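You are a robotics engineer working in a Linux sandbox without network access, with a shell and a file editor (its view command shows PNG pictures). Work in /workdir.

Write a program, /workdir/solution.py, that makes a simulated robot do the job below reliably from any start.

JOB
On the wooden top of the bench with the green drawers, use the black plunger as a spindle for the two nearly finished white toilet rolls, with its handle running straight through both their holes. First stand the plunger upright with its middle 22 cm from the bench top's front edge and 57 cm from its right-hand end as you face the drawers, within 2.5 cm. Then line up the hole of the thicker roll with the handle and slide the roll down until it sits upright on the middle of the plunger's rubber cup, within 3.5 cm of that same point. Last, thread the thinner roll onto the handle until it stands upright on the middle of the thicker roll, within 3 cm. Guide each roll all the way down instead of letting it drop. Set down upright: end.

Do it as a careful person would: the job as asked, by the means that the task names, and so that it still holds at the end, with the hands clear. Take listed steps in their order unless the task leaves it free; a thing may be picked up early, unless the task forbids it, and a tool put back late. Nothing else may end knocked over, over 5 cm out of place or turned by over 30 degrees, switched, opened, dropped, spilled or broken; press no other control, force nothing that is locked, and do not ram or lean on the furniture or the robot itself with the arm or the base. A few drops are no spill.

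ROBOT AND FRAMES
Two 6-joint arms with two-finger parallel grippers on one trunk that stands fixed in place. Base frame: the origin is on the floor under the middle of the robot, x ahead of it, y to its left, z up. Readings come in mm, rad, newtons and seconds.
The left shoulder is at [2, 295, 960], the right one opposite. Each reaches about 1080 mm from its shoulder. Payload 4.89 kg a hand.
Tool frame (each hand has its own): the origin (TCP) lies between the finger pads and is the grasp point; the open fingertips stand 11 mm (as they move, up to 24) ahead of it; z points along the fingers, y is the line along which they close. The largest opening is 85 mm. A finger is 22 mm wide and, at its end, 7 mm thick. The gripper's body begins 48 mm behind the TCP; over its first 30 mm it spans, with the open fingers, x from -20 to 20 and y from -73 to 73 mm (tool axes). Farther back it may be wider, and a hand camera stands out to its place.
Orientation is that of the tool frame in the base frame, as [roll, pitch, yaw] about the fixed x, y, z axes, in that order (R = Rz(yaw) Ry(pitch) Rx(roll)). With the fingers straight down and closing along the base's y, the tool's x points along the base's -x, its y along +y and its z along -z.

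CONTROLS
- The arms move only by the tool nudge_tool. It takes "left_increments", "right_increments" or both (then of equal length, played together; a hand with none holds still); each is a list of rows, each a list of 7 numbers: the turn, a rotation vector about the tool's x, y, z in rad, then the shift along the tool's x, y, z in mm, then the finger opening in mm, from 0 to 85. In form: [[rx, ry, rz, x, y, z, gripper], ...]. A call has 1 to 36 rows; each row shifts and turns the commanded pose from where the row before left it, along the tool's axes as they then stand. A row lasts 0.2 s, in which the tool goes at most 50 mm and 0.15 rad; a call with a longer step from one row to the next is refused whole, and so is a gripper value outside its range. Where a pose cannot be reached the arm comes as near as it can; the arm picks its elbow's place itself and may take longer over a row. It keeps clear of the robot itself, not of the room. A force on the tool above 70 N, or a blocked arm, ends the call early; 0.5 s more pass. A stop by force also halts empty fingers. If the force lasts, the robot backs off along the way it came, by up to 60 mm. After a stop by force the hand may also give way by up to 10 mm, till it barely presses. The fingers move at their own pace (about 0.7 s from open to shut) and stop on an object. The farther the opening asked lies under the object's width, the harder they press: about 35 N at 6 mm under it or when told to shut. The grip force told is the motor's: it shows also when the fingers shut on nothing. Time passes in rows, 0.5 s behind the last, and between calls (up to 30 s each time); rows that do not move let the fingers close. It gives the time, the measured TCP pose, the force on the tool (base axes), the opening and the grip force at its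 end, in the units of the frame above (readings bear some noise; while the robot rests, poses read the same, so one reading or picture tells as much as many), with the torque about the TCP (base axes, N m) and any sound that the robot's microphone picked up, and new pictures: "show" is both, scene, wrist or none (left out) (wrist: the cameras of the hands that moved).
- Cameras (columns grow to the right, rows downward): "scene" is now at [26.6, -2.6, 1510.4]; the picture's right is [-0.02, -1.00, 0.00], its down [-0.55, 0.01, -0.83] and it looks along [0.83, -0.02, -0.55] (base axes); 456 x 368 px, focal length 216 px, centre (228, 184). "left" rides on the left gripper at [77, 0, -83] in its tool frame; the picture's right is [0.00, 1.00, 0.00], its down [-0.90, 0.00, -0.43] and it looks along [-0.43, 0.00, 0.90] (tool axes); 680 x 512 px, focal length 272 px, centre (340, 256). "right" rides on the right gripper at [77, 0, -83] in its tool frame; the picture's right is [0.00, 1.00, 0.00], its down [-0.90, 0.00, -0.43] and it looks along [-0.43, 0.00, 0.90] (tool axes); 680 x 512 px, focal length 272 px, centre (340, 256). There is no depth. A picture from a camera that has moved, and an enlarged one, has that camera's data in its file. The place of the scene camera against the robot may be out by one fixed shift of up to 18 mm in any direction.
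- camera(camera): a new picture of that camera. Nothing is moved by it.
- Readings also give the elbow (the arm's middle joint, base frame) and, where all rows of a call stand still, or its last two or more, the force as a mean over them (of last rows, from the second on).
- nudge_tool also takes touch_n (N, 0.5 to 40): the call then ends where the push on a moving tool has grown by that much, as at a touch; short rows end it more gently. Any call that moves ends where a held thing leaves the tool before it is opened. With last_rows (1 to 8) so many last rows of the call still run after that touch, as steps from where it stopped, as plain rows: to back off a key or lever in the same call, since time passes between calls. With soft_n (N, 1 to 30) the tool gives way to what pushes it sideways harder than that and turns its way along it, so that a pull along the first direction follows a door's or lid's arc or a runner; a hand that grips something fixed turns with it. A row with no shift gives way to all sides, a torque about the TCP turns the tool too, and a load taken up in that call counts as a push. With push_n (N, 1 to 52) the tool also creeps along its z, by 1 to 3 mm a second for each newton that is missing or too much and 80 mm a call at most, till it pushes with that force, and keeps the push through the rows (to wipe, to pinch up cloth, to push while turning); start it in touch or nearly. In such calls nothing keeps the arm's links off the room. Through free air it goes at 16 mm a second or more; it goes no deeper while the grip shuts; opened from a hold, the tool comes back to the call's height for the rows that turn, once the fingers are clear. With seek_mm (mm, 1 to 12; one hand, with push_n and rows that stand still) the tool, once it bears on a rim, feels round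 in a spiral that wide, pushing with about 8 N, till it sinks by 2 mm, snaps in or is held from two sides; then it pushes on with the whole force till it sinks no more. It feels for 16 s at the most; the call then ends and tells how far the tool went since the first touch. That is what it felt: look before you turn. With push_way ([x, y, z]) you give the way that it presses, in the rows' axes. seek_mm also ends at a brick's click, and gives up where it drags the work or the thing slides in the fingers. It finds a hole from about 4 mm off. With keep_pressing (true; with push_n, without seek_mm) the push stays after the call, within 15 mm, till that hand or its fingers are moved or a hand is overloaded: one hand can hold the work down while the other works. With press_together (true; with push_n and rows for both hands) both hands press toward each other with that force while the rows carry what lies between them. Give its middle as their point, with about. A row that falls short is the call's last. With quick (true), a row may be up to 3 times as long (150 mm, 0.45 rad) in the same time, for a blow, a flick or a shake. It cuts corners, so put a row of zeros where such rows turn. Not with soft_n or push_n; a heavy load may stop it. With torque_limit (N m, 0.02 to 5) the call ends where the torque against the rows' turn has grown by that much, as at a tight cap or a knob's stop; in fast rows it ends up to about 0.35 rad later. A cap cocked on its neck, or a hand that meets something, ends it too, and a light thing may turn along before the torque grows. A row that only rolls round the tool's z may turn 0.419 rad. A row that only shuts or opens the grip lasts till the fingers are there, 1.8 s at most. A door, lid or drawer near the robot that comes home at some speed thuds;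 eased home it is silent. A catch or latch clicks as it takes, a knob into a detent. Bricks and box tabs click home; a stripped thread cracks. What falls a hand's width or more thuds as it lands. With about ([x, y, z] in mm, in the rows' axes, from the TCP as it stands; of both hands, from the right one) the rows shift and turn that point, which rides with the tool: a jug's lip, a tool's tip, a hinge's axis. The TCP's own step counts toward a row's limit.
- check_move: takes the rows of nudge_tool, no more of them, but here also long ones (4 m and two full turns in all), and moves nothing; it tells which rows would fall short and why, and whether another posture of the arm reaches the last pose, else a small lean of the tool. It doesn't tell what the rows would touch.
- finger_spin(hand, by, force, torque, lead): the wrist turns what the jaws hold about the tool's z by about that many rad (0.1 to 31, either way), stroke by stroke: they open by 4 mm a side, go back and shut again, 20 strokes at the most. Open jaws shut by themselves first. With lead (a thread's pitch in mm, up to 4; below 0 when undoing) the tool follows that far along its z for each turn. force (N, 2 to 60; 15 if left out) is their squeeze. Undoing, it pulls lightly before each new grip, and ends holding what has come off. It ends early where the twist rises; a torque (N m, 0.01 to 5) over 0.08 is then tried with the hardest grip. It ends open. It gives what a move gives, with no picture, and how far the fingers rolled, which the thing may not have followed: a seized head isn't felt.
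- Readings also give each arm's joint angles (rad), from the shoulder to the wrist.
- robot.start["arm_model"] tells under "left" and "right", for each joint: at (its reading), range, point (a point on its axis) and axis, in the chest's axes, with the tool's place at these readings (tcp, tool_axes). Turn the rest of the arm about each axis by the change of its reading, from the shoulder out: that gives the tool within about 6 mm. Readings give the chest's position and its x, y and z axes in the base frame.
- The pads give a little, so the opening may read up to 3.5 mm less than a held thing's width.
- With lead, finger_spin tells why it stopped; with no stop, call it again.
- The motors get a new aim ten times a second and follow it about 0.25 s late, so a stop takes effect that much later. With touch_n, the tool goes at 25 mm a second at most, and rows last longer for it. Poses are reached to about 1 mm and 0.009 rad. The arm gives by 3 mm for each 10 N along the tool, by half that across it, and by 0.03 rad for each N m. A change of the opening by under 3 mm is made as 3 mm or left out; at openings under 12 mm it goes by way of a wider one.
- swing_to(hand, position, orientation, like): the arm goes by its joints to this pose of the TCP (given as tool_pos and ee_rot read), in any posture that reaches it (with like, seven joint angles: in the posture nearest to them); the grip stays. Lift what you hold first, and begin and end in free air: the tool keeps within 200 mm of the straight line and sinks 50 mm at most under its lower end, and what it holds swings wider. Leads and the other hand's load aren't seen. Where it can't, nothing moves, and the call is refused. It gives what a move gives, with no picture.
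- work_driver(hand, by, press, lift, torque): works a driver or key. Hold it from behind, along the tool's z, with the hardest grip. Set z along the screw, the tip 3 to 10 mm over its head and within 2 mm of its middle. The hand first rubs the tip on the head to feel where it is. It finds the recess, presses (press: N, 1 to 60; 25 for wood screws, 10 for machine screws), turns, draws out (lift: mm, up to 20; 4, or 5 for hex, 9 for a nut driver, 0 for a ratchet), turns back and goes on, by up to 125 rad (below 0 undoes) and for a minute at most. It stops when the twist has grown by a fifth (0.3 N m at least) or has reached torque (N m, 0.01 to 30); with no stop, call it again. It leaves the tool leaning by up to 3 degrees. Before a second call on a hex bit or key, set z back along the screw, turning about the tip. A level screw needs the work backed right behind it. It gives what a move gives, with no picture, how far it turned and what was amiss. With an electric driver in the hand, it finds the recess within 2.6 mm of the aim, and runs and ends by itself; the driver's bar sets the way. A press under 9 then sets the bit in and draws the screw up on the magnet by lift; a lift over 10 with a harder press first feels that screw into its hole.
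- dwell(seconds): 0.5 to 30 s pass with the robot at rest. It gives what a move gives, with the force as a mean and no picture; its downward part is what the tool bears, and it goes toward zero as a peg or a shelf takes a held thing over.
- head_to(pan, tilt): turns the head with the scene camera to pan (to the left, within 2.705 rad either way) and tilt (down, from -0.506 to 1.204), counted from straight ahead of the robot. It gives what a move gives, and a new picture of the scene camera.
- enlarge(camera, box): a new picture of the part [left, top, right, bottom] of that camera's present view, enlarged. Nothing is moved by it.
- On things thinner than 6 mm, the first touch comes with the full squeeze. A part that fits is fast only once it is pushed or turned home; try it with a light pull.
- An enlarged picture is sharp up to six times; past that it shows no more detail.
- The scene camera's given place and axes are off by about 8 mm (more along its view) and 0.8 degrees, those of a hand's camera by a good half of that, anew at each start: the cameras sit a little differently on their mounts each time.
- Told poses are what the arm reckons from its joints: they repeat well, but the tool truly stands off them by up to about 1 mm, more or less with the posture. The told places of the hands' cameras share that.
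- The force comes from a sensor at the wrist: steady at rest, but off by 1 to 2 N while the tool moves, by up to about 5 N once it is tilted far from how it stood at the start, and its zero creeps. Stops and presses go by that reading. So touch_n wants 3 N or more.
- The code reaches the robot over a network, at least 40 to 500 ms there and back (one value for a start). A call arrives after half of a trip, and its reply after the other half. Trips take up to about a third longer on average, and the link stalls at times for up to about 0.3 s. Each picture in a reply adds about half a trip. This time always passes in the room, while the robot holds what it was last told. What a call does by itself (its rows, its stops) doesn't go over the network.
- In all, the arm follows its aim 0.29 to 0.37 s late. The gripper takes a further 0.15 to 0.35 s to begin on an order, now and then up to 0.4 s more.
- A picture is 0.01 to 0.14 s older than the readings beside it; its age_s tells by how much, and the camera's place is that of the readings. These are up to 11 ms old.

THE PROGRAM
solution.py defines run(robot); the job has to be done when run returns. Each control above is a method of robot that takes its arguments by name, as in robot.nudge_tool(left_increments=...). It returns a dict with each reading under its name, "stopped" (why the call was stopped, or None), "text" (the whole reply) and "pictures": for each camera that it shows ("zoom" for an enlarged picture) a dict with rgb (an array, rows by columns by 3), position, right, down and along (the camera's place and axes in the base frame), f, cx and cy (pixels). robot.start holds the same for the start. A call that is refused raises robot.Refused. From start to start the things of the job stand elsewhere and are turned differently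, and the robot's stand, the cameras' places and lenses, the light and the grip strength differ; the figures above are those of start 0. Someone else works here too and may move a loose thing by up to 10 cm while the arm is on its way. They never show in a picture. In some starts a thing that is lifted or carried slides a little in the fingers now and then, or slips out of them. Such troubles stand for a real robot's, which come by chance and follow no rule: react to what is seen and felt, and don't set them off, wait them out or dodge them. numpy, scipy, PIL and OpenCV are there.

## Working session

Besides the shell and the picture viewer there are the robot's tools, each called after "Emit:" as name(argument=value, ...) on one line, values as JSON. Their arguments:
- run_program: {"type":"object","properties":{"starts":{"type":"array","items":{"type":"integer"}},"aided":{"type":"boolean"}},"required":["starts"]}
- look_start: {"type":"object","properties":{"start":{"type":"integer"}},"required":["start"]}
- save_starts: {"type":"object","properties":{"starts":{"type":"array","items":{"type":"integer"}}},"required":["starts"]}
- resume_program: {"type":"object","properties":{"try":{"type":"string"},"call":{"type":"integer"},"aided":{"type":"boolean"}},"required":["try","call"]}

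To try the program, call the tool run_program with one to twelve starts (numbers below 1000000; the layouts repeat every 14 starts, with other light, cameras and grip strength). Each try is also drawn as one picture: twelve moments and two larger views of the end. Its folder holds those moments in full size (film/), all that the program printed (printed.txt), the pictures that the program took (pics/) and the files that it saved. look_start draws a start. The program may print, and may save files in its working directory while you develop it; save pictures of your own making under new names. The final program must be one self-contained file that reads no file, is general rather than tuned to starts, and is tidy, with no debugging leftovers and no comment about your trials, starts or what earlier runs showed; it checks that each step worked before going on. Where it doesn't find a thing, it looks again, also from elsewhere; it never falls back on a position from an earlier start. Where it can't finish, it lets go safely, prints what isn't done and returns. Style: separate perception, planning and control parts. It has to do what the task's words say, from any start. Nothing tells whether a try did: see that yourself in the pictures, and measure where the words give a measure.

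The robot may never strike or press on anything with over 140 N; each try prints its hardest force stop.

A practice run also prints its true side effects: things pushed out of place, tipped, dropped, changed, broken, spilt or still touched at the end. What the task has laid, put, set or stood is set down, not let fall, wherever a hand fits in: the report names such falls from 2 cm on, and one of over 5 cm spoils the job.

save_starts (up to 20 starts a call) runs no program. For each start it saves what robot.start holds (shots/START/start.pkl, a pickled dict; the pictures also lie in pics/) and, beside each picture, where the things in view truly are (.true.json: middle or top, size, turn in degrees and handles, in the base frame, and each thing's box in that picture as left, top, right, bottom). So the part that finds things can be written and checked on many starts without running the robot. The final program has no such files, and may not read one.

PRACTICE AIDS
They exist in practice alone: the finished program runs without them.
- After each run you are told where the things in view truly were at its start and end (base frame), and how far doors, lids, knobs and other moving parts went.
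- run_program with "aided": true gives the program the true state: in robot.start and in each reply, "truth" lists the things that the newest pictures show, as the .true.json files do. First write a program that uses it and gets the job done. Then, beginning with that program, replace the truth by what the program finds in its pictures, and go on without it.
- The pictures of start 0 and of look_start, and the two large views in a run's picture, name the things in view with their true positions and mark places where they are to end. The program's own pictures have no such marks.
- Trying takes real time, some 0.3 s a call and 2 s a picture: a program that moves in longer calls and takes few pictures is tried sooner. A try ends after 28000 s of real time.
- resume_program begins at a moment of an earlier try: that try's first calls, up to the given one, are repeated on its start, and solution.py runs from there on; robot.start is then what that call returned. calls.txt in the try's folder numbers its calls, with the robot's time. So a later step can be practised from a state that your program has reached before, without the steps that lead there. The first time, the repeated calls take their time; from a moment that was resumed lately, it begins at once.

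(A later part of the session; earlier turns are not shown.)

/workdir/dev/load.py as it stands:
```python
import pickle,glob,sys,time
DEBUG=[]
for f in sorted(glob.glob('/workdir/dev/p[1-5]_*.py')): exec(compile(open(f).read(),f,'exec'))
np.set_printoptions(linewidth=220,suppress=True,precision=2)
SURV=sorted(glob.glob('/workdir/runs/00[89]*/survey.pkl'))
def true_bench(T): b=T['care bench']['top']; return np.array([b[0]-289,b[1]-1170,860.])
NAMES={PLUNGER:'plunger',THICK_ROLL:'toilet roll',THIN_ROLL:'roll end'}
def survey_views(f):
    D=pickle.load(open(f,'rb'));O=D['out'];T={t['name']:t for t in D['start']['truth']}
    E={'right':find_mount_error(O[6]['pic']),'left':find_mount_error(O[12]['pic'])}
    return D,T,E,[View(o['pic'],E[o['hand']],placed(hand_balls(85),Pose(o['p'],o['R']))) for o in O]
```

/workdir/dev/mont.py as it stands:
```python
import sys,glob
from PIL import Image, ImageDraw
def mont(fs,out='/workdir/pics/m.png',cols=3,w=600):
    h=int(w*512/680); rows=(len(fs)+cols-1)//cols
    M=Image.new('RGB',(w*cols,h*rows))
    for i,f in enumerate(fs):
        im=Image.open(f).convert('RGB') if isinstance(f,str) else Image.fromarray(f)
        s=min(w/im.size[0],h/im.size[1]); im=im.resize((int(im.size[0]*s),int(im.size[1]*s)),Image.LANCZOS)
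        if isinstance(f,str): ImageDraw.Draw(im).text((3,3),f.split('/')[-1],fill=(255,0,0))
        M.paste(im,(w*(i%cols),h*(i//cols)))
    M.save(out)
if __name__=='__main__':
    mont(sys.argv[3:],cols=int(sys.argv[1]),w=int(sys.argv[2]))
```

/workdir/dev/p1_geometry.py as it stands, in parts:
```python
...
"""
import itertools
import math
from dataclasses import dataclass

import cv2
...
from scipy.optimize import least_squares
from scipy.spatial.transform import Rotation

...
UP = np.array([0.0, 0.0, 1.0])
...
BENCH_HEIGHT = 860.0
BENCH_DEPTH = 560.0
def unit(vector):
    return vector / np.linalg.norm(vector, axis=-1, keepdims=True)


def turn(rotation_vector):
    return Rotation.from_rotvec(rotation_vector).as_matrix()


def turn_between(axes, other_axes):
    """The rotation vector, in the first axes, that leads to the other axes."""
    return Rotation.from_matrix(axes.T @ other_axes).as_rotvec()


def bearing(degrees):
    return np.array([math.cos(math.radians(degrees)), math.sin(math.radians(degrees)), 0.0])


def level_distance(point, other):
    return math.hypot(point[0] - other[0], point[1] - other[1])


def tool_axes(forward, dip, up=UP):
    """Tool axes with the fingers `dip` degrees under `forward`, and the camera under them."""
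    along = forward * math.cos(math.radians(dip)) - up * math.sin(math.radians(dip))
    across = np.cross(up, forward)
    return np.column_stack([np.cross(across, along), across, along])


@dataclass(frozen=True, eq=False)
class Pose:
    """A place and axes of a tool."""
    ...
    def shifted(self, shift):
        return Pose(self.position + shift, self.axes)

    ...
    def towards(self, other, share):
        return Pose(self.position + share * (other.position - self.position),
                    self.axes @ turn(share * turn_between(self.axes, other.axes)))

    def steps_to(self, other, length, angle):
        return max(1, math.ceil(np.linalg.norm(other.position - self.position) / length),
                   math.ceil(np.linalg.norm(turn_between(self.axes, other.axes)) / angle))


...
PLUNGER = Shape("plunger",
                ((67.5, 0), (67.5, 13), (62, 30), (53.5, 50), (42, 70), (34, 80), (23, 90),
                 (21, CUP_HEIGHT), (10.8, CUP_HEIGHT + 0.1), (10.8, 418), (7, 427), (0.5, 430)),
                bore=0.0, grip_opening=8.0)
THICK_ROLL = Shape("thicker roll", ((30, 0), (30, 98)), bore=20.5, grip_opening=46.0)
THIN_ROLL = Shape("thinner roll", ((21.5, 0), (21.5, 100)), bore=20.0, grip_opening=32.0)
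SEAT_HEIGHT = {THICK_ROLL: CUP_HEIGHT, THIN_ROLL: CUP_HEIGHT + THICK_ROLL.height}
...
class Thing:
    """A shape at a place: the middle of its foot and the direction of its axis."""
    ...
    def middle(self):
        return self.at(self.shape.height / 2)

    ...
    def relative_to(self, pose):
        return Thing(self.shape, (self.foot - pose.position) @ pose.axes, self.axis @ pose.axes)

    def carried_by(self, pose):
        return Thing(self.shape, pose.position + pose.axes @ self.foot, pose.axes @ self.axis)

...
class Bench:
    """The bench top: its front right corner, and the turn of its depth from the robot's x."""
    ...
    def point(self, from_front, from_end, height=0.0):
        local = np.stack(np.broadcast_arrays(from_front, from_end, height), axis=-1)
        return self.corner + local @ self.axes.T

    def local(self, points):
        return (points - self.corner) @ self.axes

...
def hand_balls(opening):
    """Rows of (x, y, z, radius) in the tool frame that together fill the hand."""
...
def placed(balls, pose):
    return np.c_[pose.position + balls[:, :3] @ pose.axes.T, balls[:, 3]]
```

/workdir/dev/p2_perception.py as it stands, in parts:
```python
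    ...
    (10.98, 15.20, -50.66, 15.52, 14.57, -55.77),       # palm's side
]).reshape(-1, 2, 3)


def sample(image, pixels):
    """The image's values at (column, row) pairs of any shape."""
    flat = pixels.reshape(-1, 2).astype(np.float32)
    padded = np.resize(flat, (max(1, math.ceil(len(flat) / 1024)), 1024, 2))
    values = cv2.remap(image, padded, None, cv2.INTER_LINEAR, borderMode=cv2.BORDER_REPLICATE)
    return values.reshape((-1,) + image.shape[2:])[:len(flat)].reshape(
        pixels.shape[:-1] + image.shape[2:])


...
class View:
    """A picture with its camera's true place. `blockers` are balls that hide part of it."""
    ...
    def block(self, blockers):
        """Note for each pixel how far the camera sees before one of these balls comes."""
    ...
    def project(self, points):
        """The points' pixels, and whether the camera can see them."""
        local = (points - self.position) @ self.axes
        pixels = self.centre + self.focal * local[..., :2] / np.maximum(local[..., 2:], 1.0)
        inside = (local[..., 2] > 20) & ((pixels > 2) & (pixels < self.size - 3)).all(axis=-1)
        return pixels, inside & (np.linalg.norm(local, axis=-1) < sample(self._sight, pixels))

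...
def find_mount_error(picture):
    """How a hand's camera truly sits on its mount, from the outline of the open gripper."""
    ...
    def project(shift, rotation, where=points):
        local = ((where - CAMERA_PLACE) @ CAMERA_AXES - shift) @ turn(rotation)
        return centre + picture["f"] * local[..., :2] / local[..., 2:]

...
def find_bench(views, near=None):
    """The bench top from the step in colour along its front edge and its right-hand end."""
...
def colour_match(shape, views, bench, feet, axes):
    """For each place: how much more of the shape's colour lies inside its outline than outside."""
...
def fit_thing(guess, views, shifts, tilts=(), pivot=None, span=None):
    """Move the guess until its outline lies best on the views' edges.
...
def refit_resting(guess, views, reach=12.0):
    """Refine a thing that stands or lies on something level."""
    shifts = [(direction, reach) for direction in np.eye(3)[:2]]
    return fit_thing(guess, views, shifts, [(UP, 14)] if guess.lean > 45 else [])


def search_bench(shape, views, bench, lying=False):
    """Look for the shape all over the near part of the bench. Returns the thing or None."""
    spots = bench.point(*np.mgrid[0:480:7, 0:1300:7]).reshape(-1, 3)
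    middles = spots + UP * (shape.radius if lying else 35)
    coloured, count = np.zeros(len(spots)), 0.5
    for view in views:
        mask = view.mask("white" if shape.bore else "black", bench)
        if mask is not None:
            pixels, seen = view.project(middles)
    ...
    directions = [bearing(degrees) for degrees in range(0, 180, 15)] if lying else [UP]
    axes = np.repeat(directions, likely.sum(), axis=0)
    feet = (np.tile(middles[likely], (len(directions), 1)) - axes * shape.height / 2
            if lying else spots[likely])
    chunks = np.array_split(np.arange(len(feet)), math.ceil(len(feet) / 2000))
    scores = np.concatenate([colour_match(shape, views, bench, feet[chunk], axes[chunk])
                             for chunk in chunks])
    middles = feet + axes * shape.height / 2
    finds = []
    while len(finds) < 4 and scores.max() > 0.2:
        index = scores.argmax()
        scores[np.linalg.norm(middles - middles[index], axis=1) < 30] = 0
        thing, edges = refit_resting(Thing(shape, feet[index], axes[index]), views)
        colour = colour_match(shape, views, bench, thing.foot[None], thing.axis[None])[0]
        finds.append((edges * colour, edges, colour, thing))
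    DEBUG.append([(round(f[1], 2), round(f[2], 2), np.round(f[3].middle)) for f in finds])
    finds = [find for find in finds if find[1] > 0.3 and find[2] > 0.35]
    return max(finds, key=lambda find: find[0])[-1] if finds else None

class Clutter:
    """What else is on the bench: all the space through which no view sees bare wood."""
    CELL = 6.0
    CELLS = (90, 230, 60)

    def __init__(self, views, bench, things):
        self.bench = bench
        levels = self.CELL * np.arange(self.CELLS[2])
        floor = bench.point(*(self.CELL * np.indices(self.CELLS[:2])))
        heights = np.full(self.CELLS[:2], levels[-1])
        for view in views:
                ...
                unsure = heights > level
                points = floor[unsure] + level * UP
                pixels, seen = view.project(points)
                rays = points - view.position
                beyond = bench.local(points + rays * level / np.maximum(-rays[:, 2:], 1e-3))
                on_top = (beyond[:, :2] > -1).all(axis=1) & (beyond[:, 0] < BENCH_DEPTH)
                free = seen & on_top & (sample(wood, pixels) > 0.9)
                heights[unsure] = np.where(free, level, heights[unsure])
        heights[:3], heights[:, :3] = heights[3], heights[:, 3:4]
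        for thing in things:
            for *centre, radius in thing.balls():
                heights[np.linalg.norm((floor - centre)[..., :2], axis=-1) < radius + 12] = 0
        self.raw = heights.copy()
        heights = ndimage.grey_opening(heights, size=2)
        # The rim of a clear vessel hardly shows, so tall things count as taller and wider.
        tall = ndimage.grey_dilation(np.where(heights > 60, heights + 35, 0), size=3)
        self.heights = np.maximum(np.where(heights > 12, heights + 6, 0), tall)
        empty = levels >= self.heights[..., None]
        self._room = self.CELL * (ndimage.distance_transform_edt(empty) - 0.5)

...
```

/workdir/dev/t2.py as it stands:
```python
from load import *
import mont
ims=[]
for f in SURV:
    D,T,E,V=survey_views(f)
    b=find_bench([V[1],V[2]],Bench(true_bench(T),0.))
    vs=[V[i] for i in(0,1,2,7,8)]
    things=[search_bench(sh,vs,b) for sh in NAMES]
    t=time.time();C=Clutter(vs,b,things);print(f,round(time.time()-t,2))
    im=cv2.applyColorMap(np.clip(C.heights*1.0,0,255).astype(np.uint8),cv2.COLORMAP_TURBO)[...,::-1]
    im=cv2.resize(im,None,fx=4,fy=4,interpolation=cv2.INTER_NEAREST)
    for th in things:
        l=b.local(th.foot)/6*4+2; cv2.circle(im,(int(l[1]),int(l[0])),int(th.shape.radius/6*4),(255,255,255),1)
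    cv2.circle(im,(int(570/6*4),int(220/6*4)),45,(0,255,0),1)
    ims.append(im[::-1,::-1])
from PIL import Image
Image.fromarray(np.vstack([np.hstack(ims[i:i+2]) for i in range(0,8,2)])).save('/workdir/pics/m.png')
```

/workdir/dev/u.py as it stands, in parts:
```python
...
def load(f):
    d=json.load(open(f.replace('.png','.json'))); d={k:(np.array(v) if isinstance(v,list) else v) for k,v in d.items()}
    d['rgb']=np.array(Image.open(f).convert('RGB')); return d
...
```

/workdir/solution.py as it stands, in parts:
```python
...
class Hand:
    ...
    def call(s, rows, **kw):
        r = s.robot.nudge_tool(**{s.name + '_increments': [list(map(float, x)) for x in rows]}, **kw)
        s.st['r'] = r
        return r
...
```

View /workdir/pics/m.png

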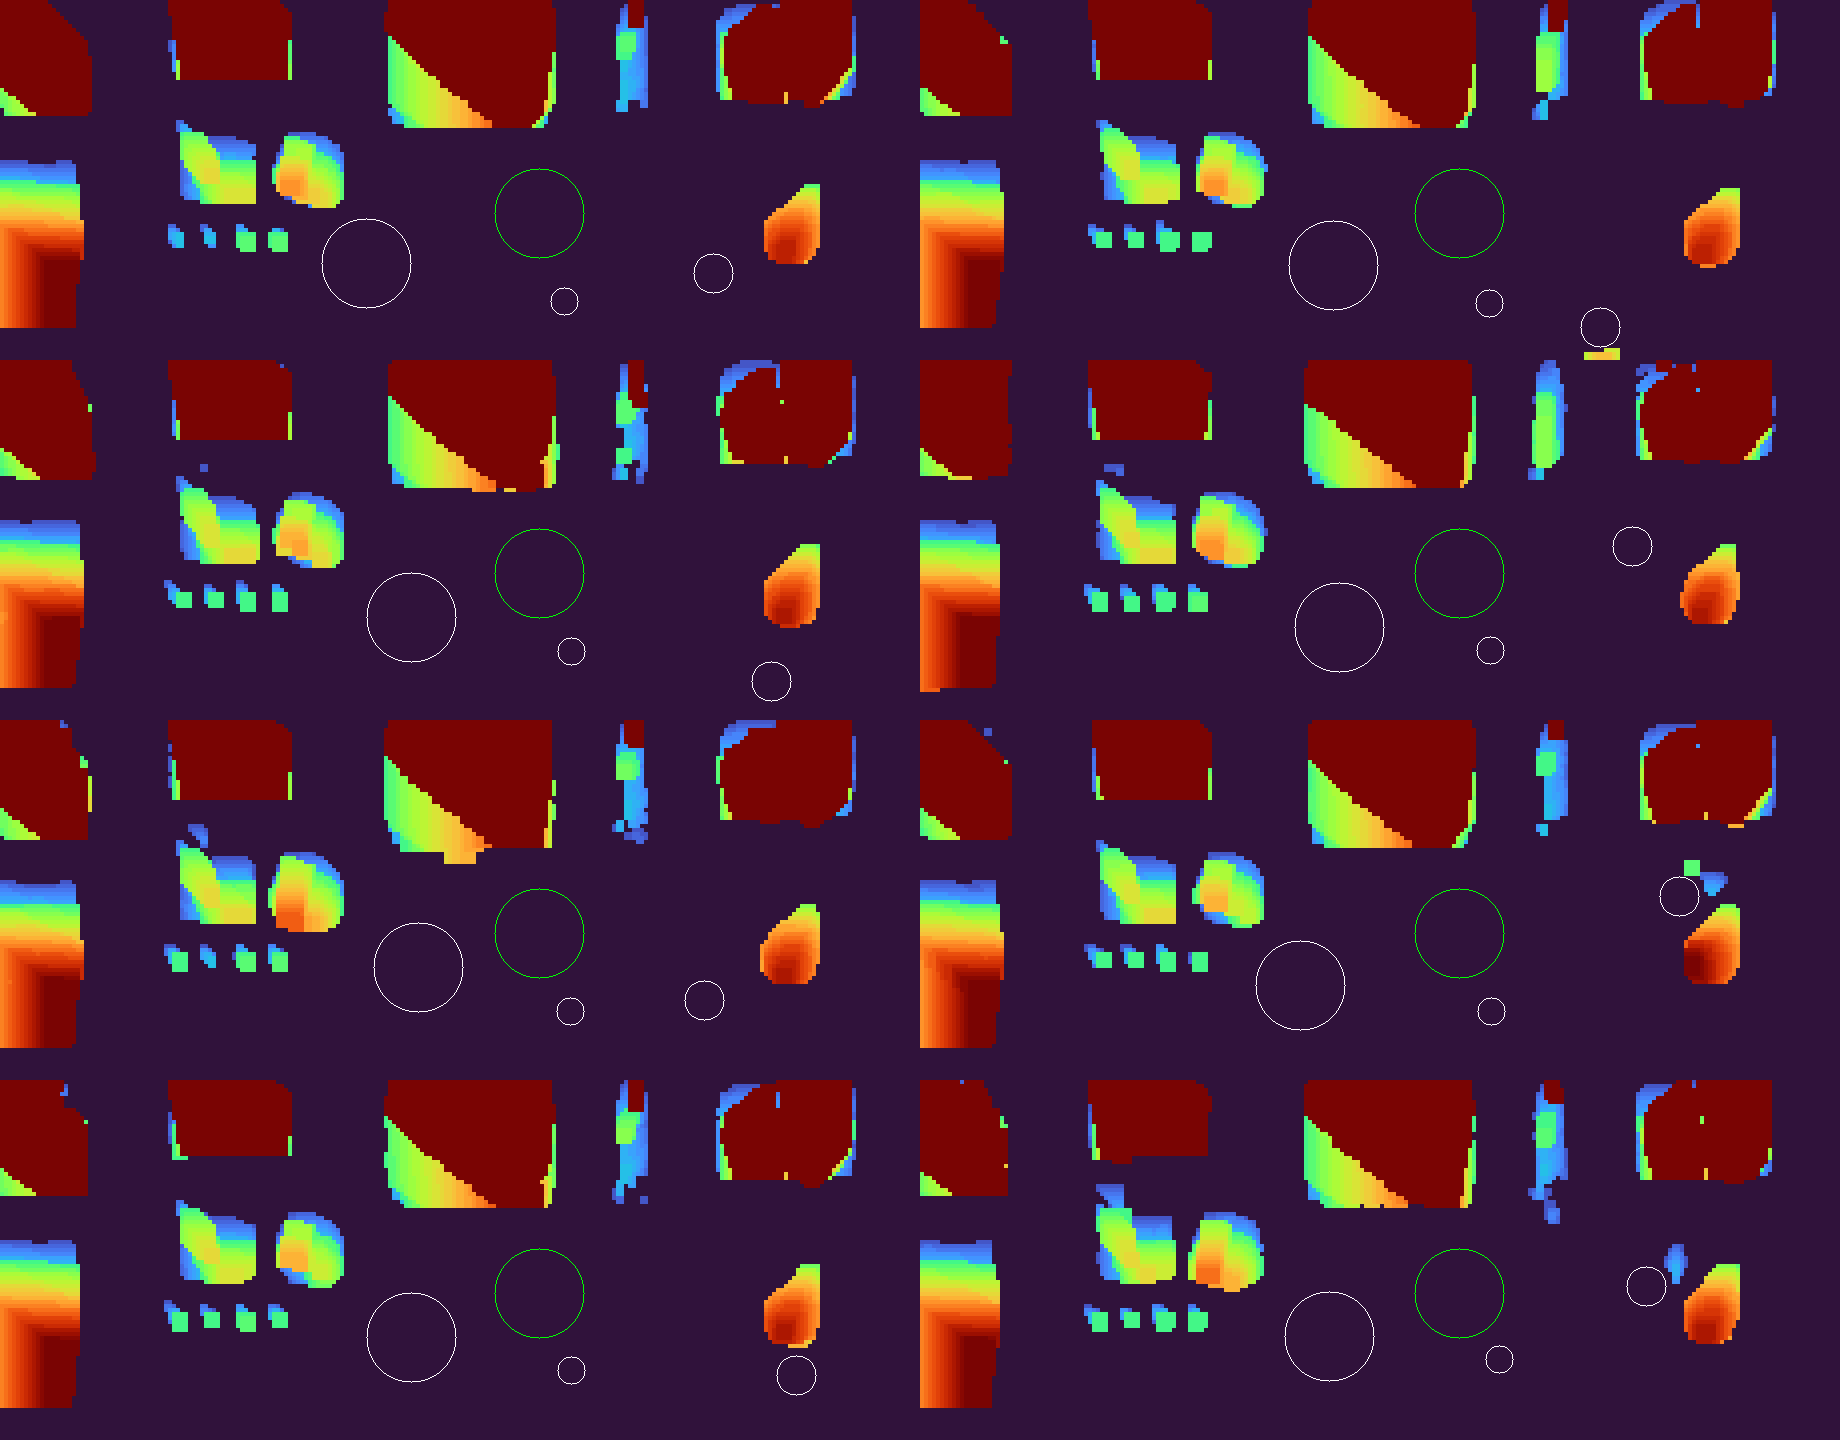

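```bash
cd /workdir/dev; python3 - <<'E'
s=open('p2_perception.py').read()
s=s.replace('''        heights[:3], heights[:, :3] = heights[3], heights[:, 3:4]
''','')
s=s.replace('''        self.raw = heights.copy()
''','''        heights[:3], heights[:, :3] = heights[3], heights[:, 3:4]
''')
s=s.replace("heights + 35, 0), size=3)","heights + 25, 0), size=5)")
open('p2_perception.py','w').write(s)
import json,glob
for i in range(14):
    T={}
    for f in glob.glob(f'/workdir/shots/{i}/pics/*.true.json'):
        d=json.load(open(f))
        for t in (d if isinstance(d,list) else d.get('things',d.get('truth'))): T[t['name']]=t
    b=T['care bench']['top']
    print(i,'goal',b[0]-69,b[1]-600,*[(n,T[n]['centre'][:2]) for n in ('plunger','toilet roll','roll end') if n in T])
E
```

```text
0 goal 800.0 0.0 ('plunger', [721.0, 256.0]) ('toilet roll', [706.0, -263.0]) ('roll end', [664.0, -40.0])
1 goal 800.0 0.0 ('plunger', [718.0, 189.0]) ('toilet roll', [625.0, -212.0]) ('roll end', [662.0, -45.0])
2 goal 800.0 0.0 ('plunger', [730.0, 190.0]) ('toilet roll', [649.0, -306.0]) ('roll end', [683.0, -39.0])
3 goal 800.0 0.0 ('plunger', [718.0, 286.0]) ('toilet roll', [691.0, -190.0]) ('roll end', [668.0, -68.0])
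4 goal 850.0 0.0 ('plunger', [796.0, 177.0]) ('toilet roll', [746.0, -252.0]) ('roll end', [730.0, -50.0])
5 goal 800.0 50.0 ('plunger', [718.0, 287.0]) ('toilet roll', [852.0, -282.0]) ('roll end', [680.0, 0.0])
6 goal 800.0 0.0 ('plunger', [730.0, 190.0]) ('toilet roll', [823.0, -232.0]) ('roll end', [680.0, -50.0])
7 goal 800.0 50.0 ('plunger', [730.0, 240.0]) ('toilet roll', [672.0, -338.0]) ('roll end', [680.0, 0.0])
8 goal 850.0 0.0 ('plunger', [780.0, 190.0]) ('toilet roll', [856.0, -283.0]) ('roll end', [746.0, -63.0])
9 goal 800.0 50.0 ('plunger', [730.0, 240.0]) ('toilet roll', [651.0, -247.0]) ('roll end', [668.0, -1.0])
10 goal 800.0 100.0 ('plunger', [730.0, 290.0]) ('toilet roll', [634.0, -250.0]) ('roll end', [680.0, 50.0])
11 goal 850.0 0.0 ('plunger', [782.0, 171.0]) ('toilet roll', [721.0, -214.0]) ('roll end', [730.0, -50.0])
12 goal 800.0 -50.0 ('plunger', [730.0, 140.0]) ('toilet roll', [664.0, -281.0]) ('roll end', [674.0, -91.0])
13 goal 800.0 0.0 ('plunger', [716.0, 176.0]) ('toilet roll', [835.0, -263.0]) ('roll end', [680.0, -50.0])
```

```bash
cd /workdir; python3 dev/mont.py 4 480 runs/004_start0/pics/0{07,16,18}_left.png runs/004_start0/pics/0{24,27,30,34,37,41,43,46,51,62,72,76,81}_right.png
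```

```text
(no output)
```

View /workdir/pics/m.png

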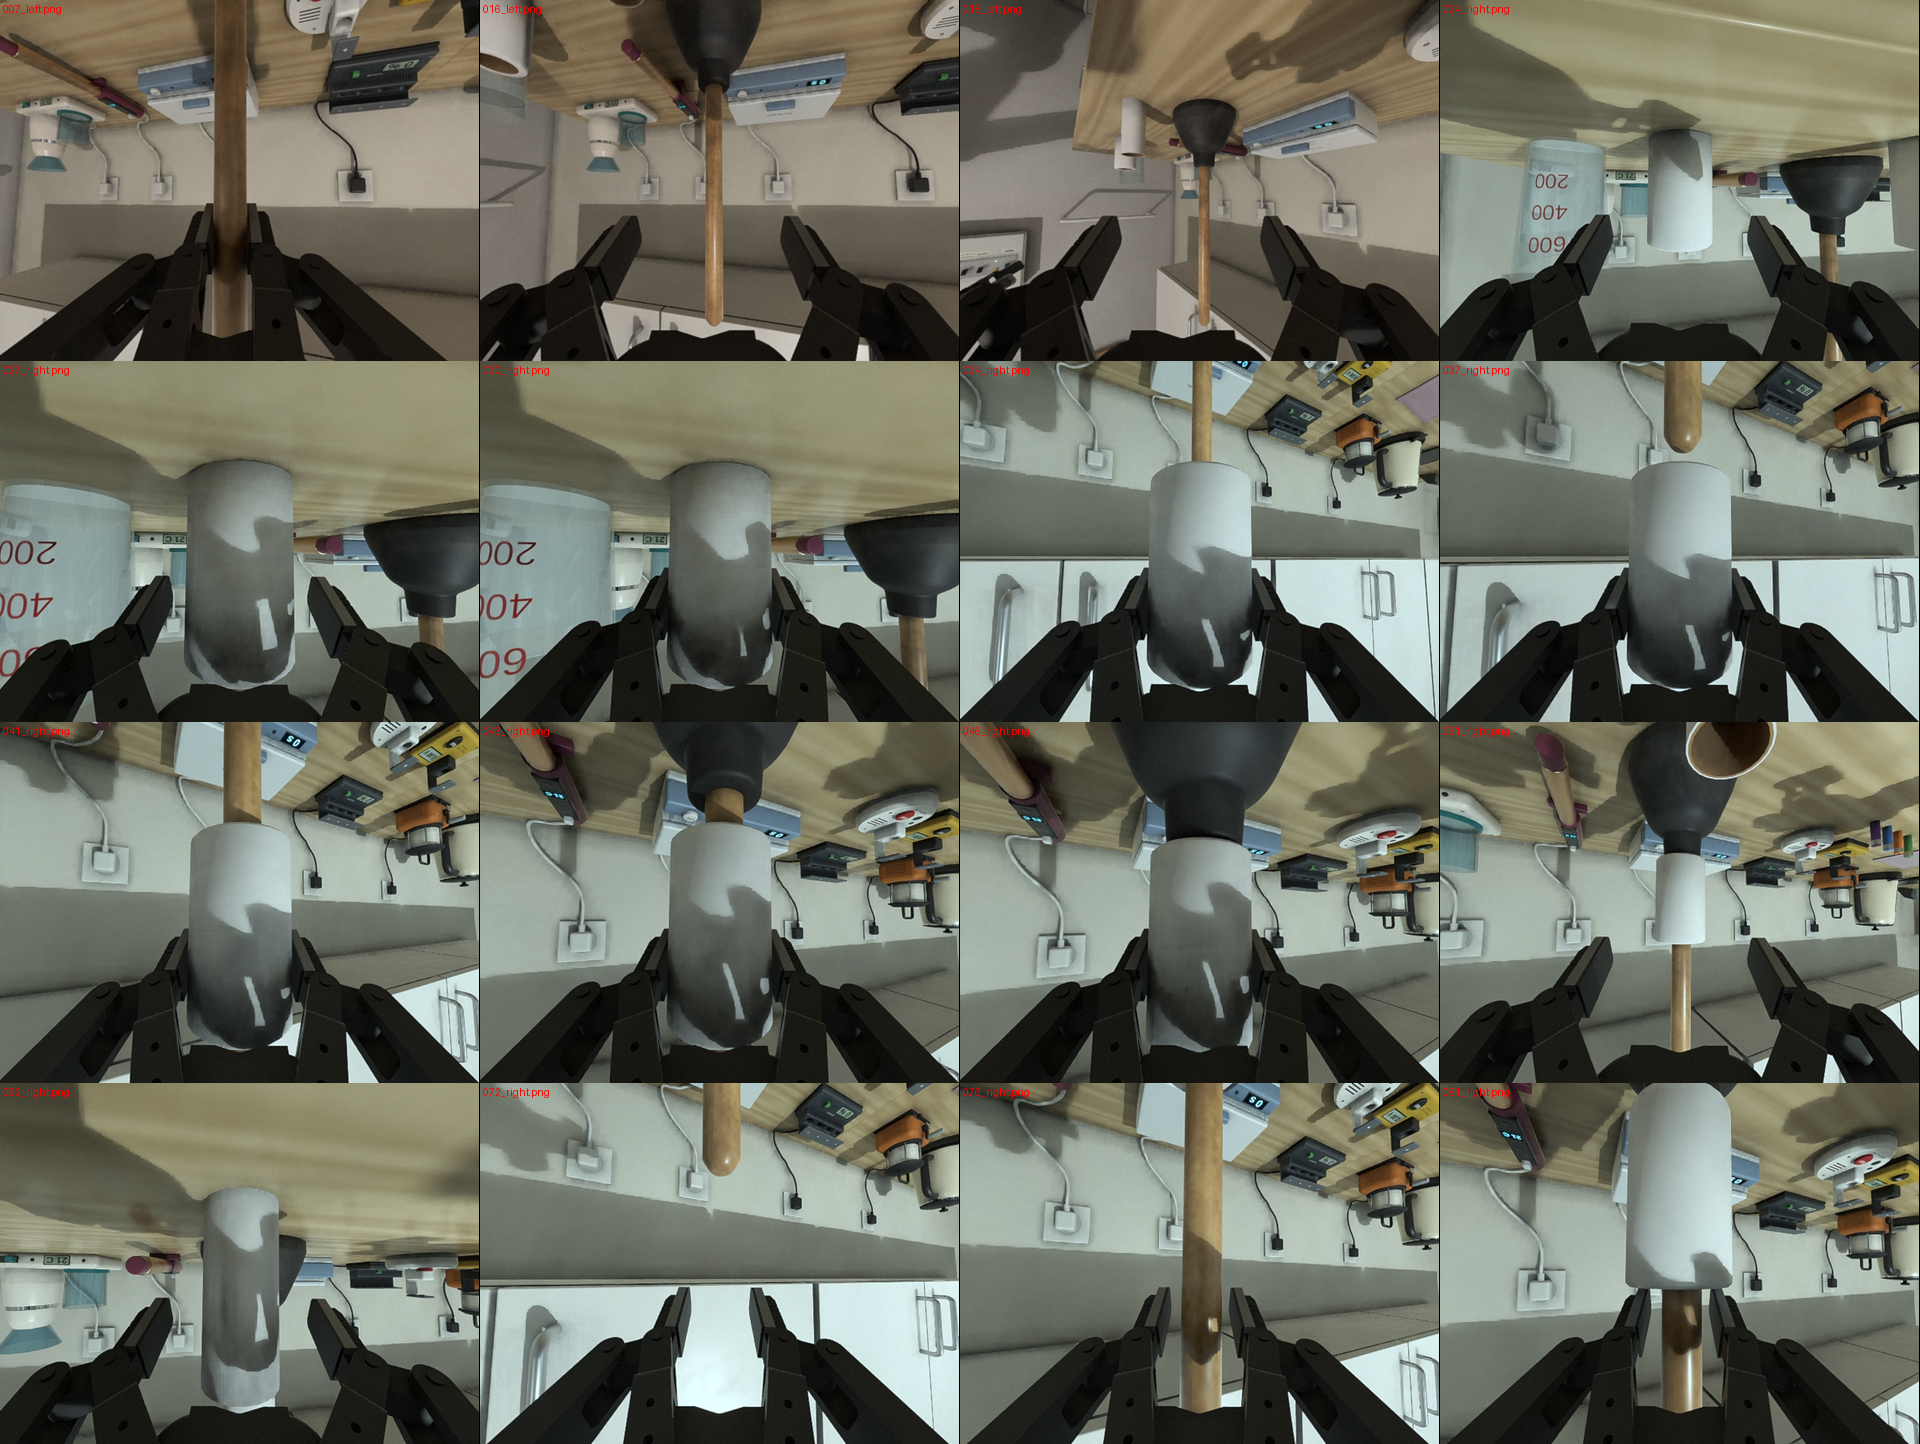

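```bash
cd /workdir/dev; cat > t3.py <<'E'
from load import *
import mont
f=SURV[1]
D,T,E,V=survey_views(f);S=D['start'];b=Bench(true_bench(T),0.)
SV=[View(S['pictures']['right'],E['right']),View(S['pictures']['scene']),V[0],V[1],V[5],V[6]]
pics=[S['pictures']['right'],S['pictures']['scene']]+[D['out'][i]['pic'] for i in(0,1,5,6)]
ims=[]
for v,p in zip(SV,pics):
    im=np.ascontiguousarray(p['rgb']).copy()
    for y,c in ((-100,(255,0,0)),(-200,(0,255,0)),(-300,(0,0,255)),(-400,(255,255,0))):
        for pts in (b.point(np.arange(-600,560,20),y,-860),b.point(560,y,np.arange(0,900,20))):
            px,_=v.project(pts)
            for q in px: 
                if abs(q).max()<2000: cv2.circle(im,tuple(int(x) for x in q),1,c,-1)
    ims.append(im)
mont.mont(ims,cols=3,w=660)
E
python3 t3.py
```

```text
(no output)
```

View /workdir/pics/m.png

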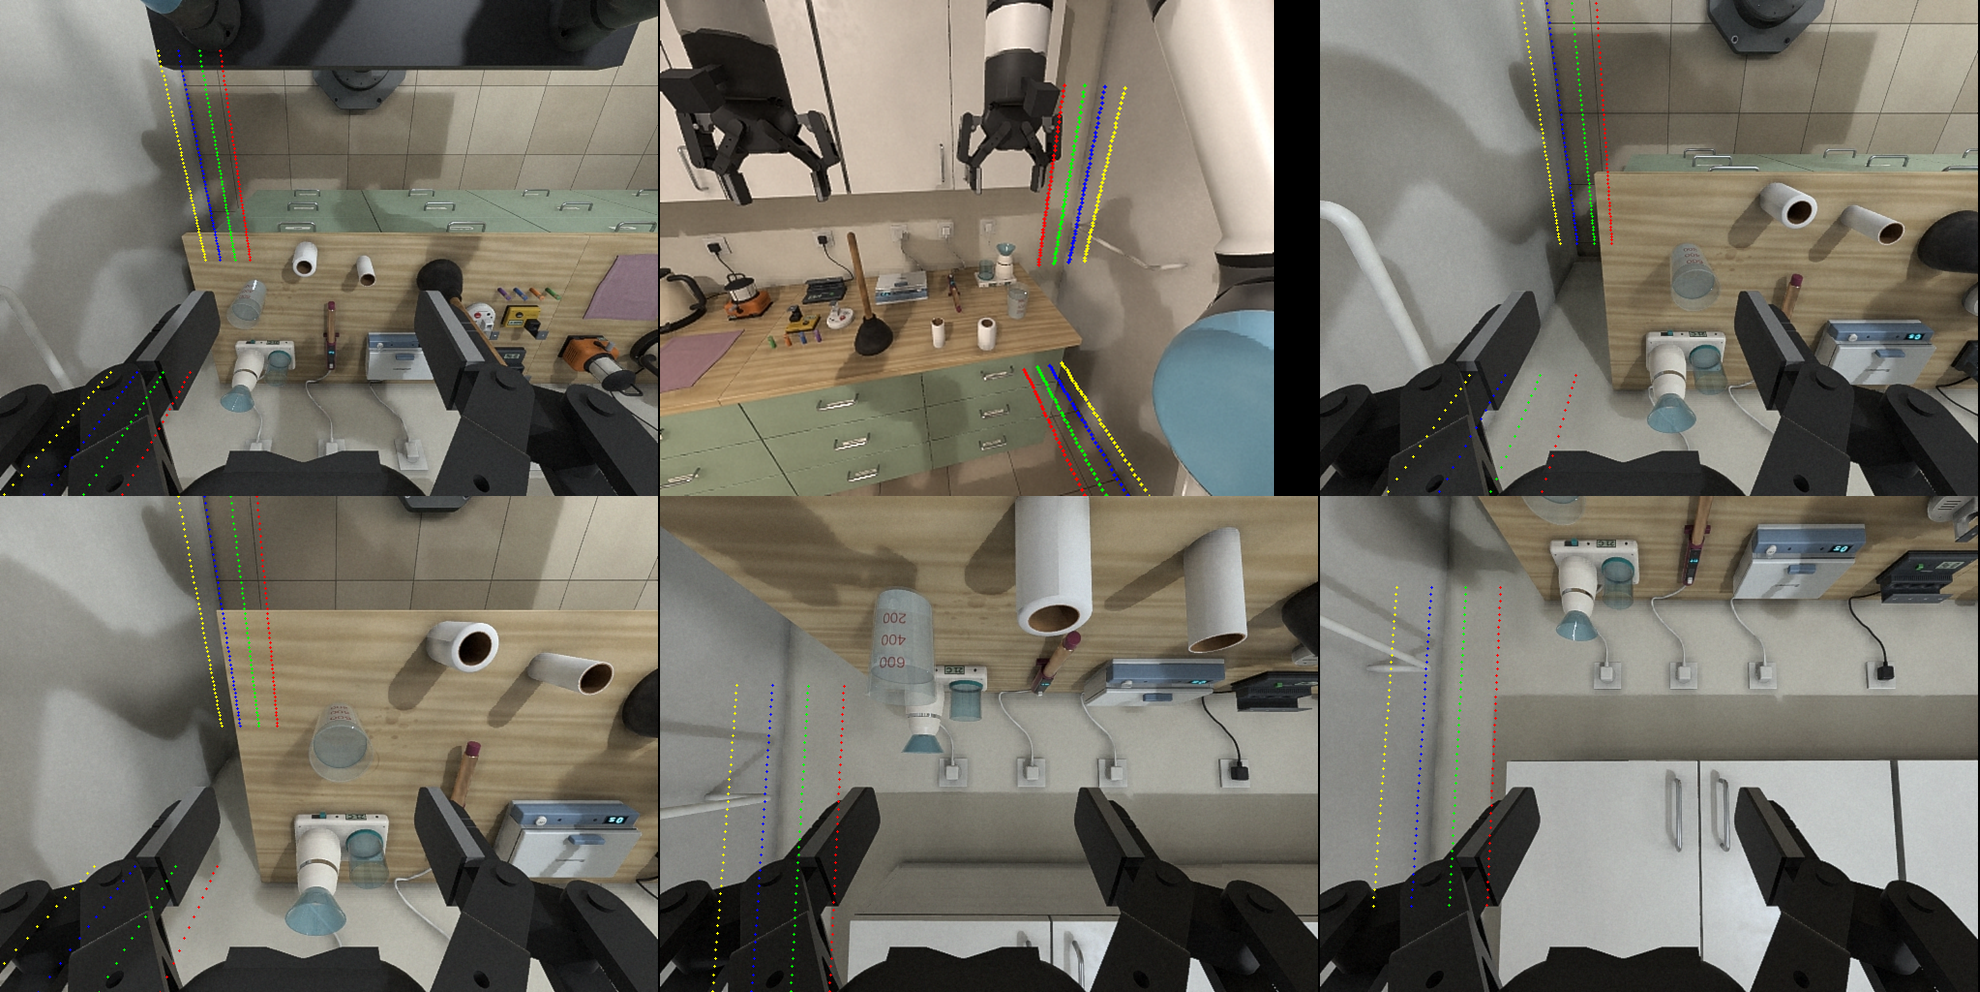

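```bash
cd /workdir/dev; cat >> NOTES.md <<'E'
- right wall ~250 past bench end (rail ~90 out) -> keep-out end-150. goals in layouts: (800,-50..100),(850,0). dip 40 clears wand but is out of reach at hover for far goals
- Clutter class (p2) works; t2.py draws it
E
cat > p3_planning.py <<'E'


# ======================================================================================
# Planning: reach, clearance, routes, grips and places
# ======================================================================================

# The furniture round the bench top, in the bench's own axes.
CUPBOARD_FROM_FRONT = 295.0
CUPBOARD_ABOVE_TOP = 485.0
ROOM_PAST_END = 150.0

ROBOT_TRUNK = np.array([(0, 0, z, 115) for z in range(900, 1560, 90)], float)

WIDE_OPEN = 85.0
ROUTE_MARGIN = 18.0
GRIP_MARGIN = 4.0
JOINT_MARGIN = 0.25
APPROACH = (170.0, 120.0, 80.0, 45.0, 0.0)
ROLL_GRIP_HEIGHT = 72.0
LIFT = 55.0
OVER_HANDLE = 32.0


class Setback(Exception):
    """A step didn't go as planned; the job looks again and goes on from what it sees."""


class ArmModel:
    """The kinematics and the bulk of one arm."""

    def __init__(self, model, chest, tool):
        self.used = [index for index, axis in enumerate(model["axis"]) if any(axis)]
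        self.zero, limits, points, axes = (np.array(model[name], float)[self.used]
                                           for name in ("at", "range", "point", "axis"))
        self.low, self.high = limits.T
        self.points = chest.position + points @ chest.axes.T
        self.axes = unit(axes) @ chest.axes.T
        self.tool = tool

    def _frames(self, joints):
        """The joints' points and axes, and the tool's pose."""
        rotation, shift = np.eye(3), np.zeros(3)
        points, axes = np.empty((2, len(joints), 3))
        for index, step in enumerate(turn(self.axes * (joints - self.zero)[:, None])):
            point = self.points[index]
            points[index], axes[index] = rotation @ point + shift, rotation @ self.axes[index]
            shift = shift + rotation @ (point - step @ point)
            rotation = rotation @ step
        return points, axes, Pose(rotation @ self.tool.position + shift, rotation @ self.tool.axes)

    def solve(self, pose, joints):
        """The joint angles for the pose that lie next to the given ones, or None."""
        lever = 300.0
        for _ in range(25):
            points, axes, tool = self._frames(joints)
            miss = np.r_[pose.position - tool.position,
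                         lever * tool.axes @ turn_between(tool.axes, pose.axes)]
            if np.linalg.norm(miss) < 1:
                return joints
            effect = np.c_[np.cross(axes, tool.position - points), lever * axes]
            step = np.linalg.solve(effect @ effect.T + 50 * np.eye(len(joints)), effect @ miss)
            joints = np.clip(joints + step * min(1, 0.4 / np.abs(step).max()), self.low, self.high)
        return None

    def slack(self, joints):
        return min((joints - self.low).min(), (self.high - joints).min())

    @staticmethod
    def awkwardness(joints):
        """How far the wrist is from straight, and how far the elbow is stretched."""
        return abs(joints[4] - math.pi / 2) + 0.3 * abs(joints[5]) + max(0, 0.8 - joints[2])

    def balls(self, joints):
        points, _, tool = self._frames(joints)
        _, shoulder, elbow, forearm_end, wrist, flange = points
        inward = unit(wrist - forearm_end)
        knuckle = flange - 100 * tool.axes[:, 2]
        links = ((shoulder, elbow + 131 * inward, 60), (elbow + 131 * inward, elbow, 62),
                 (elbow, forearm_end, 45), (forearm_end - 25 * inward, wrist, 46),
                 (wrist + (wrist - knuckle) / 4, knuckle, 46),
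                 (knuckle - 25 * tool.axes[:, 2], knuckle, 46))
        return np.vstack([np.linspace(np.r_[start, radius], np.r_[end, radius],
                                      int(np.linalg.norm(end - start) / 45) + 2)
                          for start, end, radius in links])


@dataclass(frozen=True, eq=False)
class Limb:
    """An arm as the planner sees it; `load` is what it holds, in the tool frame."""
    name: str
    model: ArmModel
    joints: np.ndarray
    pose: Pose
    opening: float
    load: Thing = None

    def at(self, pose):
        """The same arm at another pose, or None where that is out of reach."""
        joints = self.model.solve(pose, self.joints)
        return None if joints is None else replace(self, joints=joints, pose=pose)

    def holding(self, load):
        return replace(self, load=load, opening=load.shape.grip_opening + 6)

    def balls(self):
        return np.vstack([self.model.balls(self.joints), placed(hand_balls(self.opening), self.pose)])


def gap_between(balls, others):
    return (cdist(balls[:, :3], others[:, :3]) - balls[:, 3:] - others[:, 3]).min()


@dataclass(frozen=True, eq=False)
class Room:
    """All that an arm has to keep clear of. Until the clutter is known, the bench counts as full."""
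    bench: Bench
    clutter: Clutter = None
    things: tuple = ()
    other_arm: np.ndarray = None

    def without(self, *shapes):
        return replace(self, things=tuple(t for t in self.things if t.shape not in shapes))

    def furniture_gaps(self, balls):
        def from_corner(first, second):
            return np.where((first > 0) & (second > 0), np.hypot(first, second),
                            np.maximum(first, second))

        front, end, height = self.bench.local(balls[:, :3]).T
        gaps = [from_corner(-10 - front, height), BENCH_DEPTH - front, end + ROOM_PAST_END,
                from_corner(CUPBOARD_FROM_FRONT - front, CUPBOARD_ABOVE_TOP - height)]
        if self.clutter is None:
            gaps.append(from_corner(50 - front, height - PLUNGER.height))
        return np.min(gaps, axis=0) - balls[:, 3]

    def loose_gaps(self, balls):
        gaps = [thing.distance(balls[:, :3]) for thing in self.things]
        if self.clutter is not None:
            gaps.append(self.clutter.distance(balls[:, :3]))
        return np.min(gaps + [np.full(len(balls), np.inf)], axis=0) - balls[:, 3]

    def gaps(self, limb, resting=False):
        """The arm's distances from the furniture and from all else. A resting load may touch down."""
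        balls = limb.balls()
        furniture = self.furniture_gaps(balls).min()
        if limb.load is not None:
            load = limb.load.carried_by(limb.pose).balls()
            balls = np.vstack([balls, load])
            if not resting:
                furniture = min(furniture, self.furniture_gaps(load).min())
        robot = ROBOT_TRUNK if self.other_arm is None else np.vstack([ROBOT_TRUNK, self.other_arm])
        return furniture, min(self.loose_gaps(balls).min(), gap_between(balls, robot) - 20)

    def clearance(self, limb):
        return min(self.gaps(limb))

    def merit(self, limb, poses, resting=False):
        """How roomy and easy the worst of these poses is; None where one of them won't do."""
        merits = []
        for pose in poses:
            limb = limb.at(pose)
            if limb is None or limb.model.slack(limb.joints) < JOINT_MARGIN:
                return None
            furniture, rest = self.gaps(limb, resting)
            if min(furniture, rest) < GRIP_MARGIN:
                return None
            merits.append(min(rest, 2 * furniture, 35) - 9 * limb.model.awkwardness(limb.joints))
        return min(merits)


def sweep(room, limb, goal, margin):
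    """The arm after a straight move to the goal, or None where that isn't clear."""
    start, steps = limb.pose, limb.pose.steps_to(goal, 20, 0.1)
    for step in range(1, steps + 1):
        limb = limb.at(start.towards(goal, step / steps))
        if limb is None or limb.model.slack(limb.joints) < 0.05 or room.clearance(limb) < margin:
            return None
    return limb


def plan_route(room, limb, goal):
    """The poses of the shortest clear way to the goal over a few turning points, or None."""
    arrival = limb.at(goal)
    if arrival is None or room.clearance(arrival) < GRIP_MARGIN - 1:
        return None
    margin = min(ROUTE_MARGIN, room.clearance(limb) - 2, room.clearance(arrival) - 2)

    def turning_points(pose, other):
        front, _, height = room.bench.local(pose.position)
        levels = {height, height + 90, 330, 520, room.bench.local(other.position)[2]}
        return [pose.shifted(room.bench.axes @ (back, 0, level - height))
                for level in levels if level >= height for back in (0, min(-120, -90 - front))]

    def length(poses):
        return sum(np.linalg.norm(b.position - a.position) for a, b in itertools.pairwise(poses))

    ways = [[limb.pose, first, last, goal] for first in turning_points(limb.pose, goal)
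            for last in turning_points(goal, limb.pose)]
    swept = {}
    for way in sorted(ways, key=length):
        reached = limb
        for leg in itertools.pairwise(way):
            if leg not in swept:
                swept[leg] = sweep(room, reached, leg[1], margin)
            reached = swept[leg]
            if reached is None:
                break
        else:
            return [b for a, b in itertools.pairwise(way) if length((a, b)) > 1e-6] or [goal]
    return None


def stood_off(grip, distance):
    """A pose on the way in to a grip: behind it and above it."""
    return grip.shifted(distance * unit(0.7 * UP - grip.axes[:, 2]))


def upright_pose(load, foot, heading):
    """The tool's pose, pointing along the heading, at which its load stands upright on `foot`."""
    across = unit(np.array([0, 1, 0]) - load.axis[1] * load.axis)
    in_tool = np.column_stack([np.cross(across, load.axis), across, load.axis])
    axes = turn(math.radians(heading) * UP) @ in_tool.T
    return Pose(foot - axes @ load.foot, axes)


def possible_grips(thing, height, steep):
    """Pairs of a tool pose and its drawback. Only the grips that aren't steep pass the handle."""
    if thing.lean > 45:
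        lifted = max(0.0, 32 - thing.middle[2] + BENCH_HEIGHT) * UP
        for axis, dip in itertools.product((thing.axis, -thing.axis), (38, 30)):
            point = thing.middle + (height - thing.shape.height / 2) * axis + lifted
            yield Pose(point, tool_axes(-UP, dip, axis)), 0
        return
    dips = ((60, 0), (90, 0)) if steep else ((40, 0), (32, 2), (25, 8))
    for (dip, drawback), heading in itertools.product(dips, range(-165, 166, 15)):
        if dip == 90 or abs(heading) <= 90:
            yield Pose(thing.at(height), tool_axes(bearing(heading), dip)), drawback


@dataclass(frozen=True, eq=False)
class Transfer:
    """How one arm takes a thing and stands it on `foot`, coming down from `rise` above it."""
    arm: str
    grip: Pose
    foot: np.ndarray
    rise: float
    heading: float


def plan_placing(room, limb, foot, rise):
    """The merit and the heading of the best way to bring the arm's load down on `foot`, or None."""
    options = []
    for heading in range(-60, 61, 15):
        down = upright_pose(limb.load, foot, heading)
        lowering = room.merit(limb, [down.shifted(share * rise * UP) for share in (1, 0.5, 0)], True)
        if lowering is not None:
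            leaving = room.merit(replace(limb, load=None, opening=WIDE_OPEN),
                                 [stood_off(down, distance) for distance in APPROACH[::2]])
            if leaving is not None:
                options.append((min(lowering, leaving), heading))
    return max(options, default=None)


def plan_transfer(pick_room, place_room, limbs, thing, height, foot, rise, steep=False):
    """The best arm, grip and heading for taking the thing to `foot`, or None."""
    options, placings = [], {}
    for limb, (grip, drawback) in itertools.product(limbs, possible_grips(thing, height, steep)):
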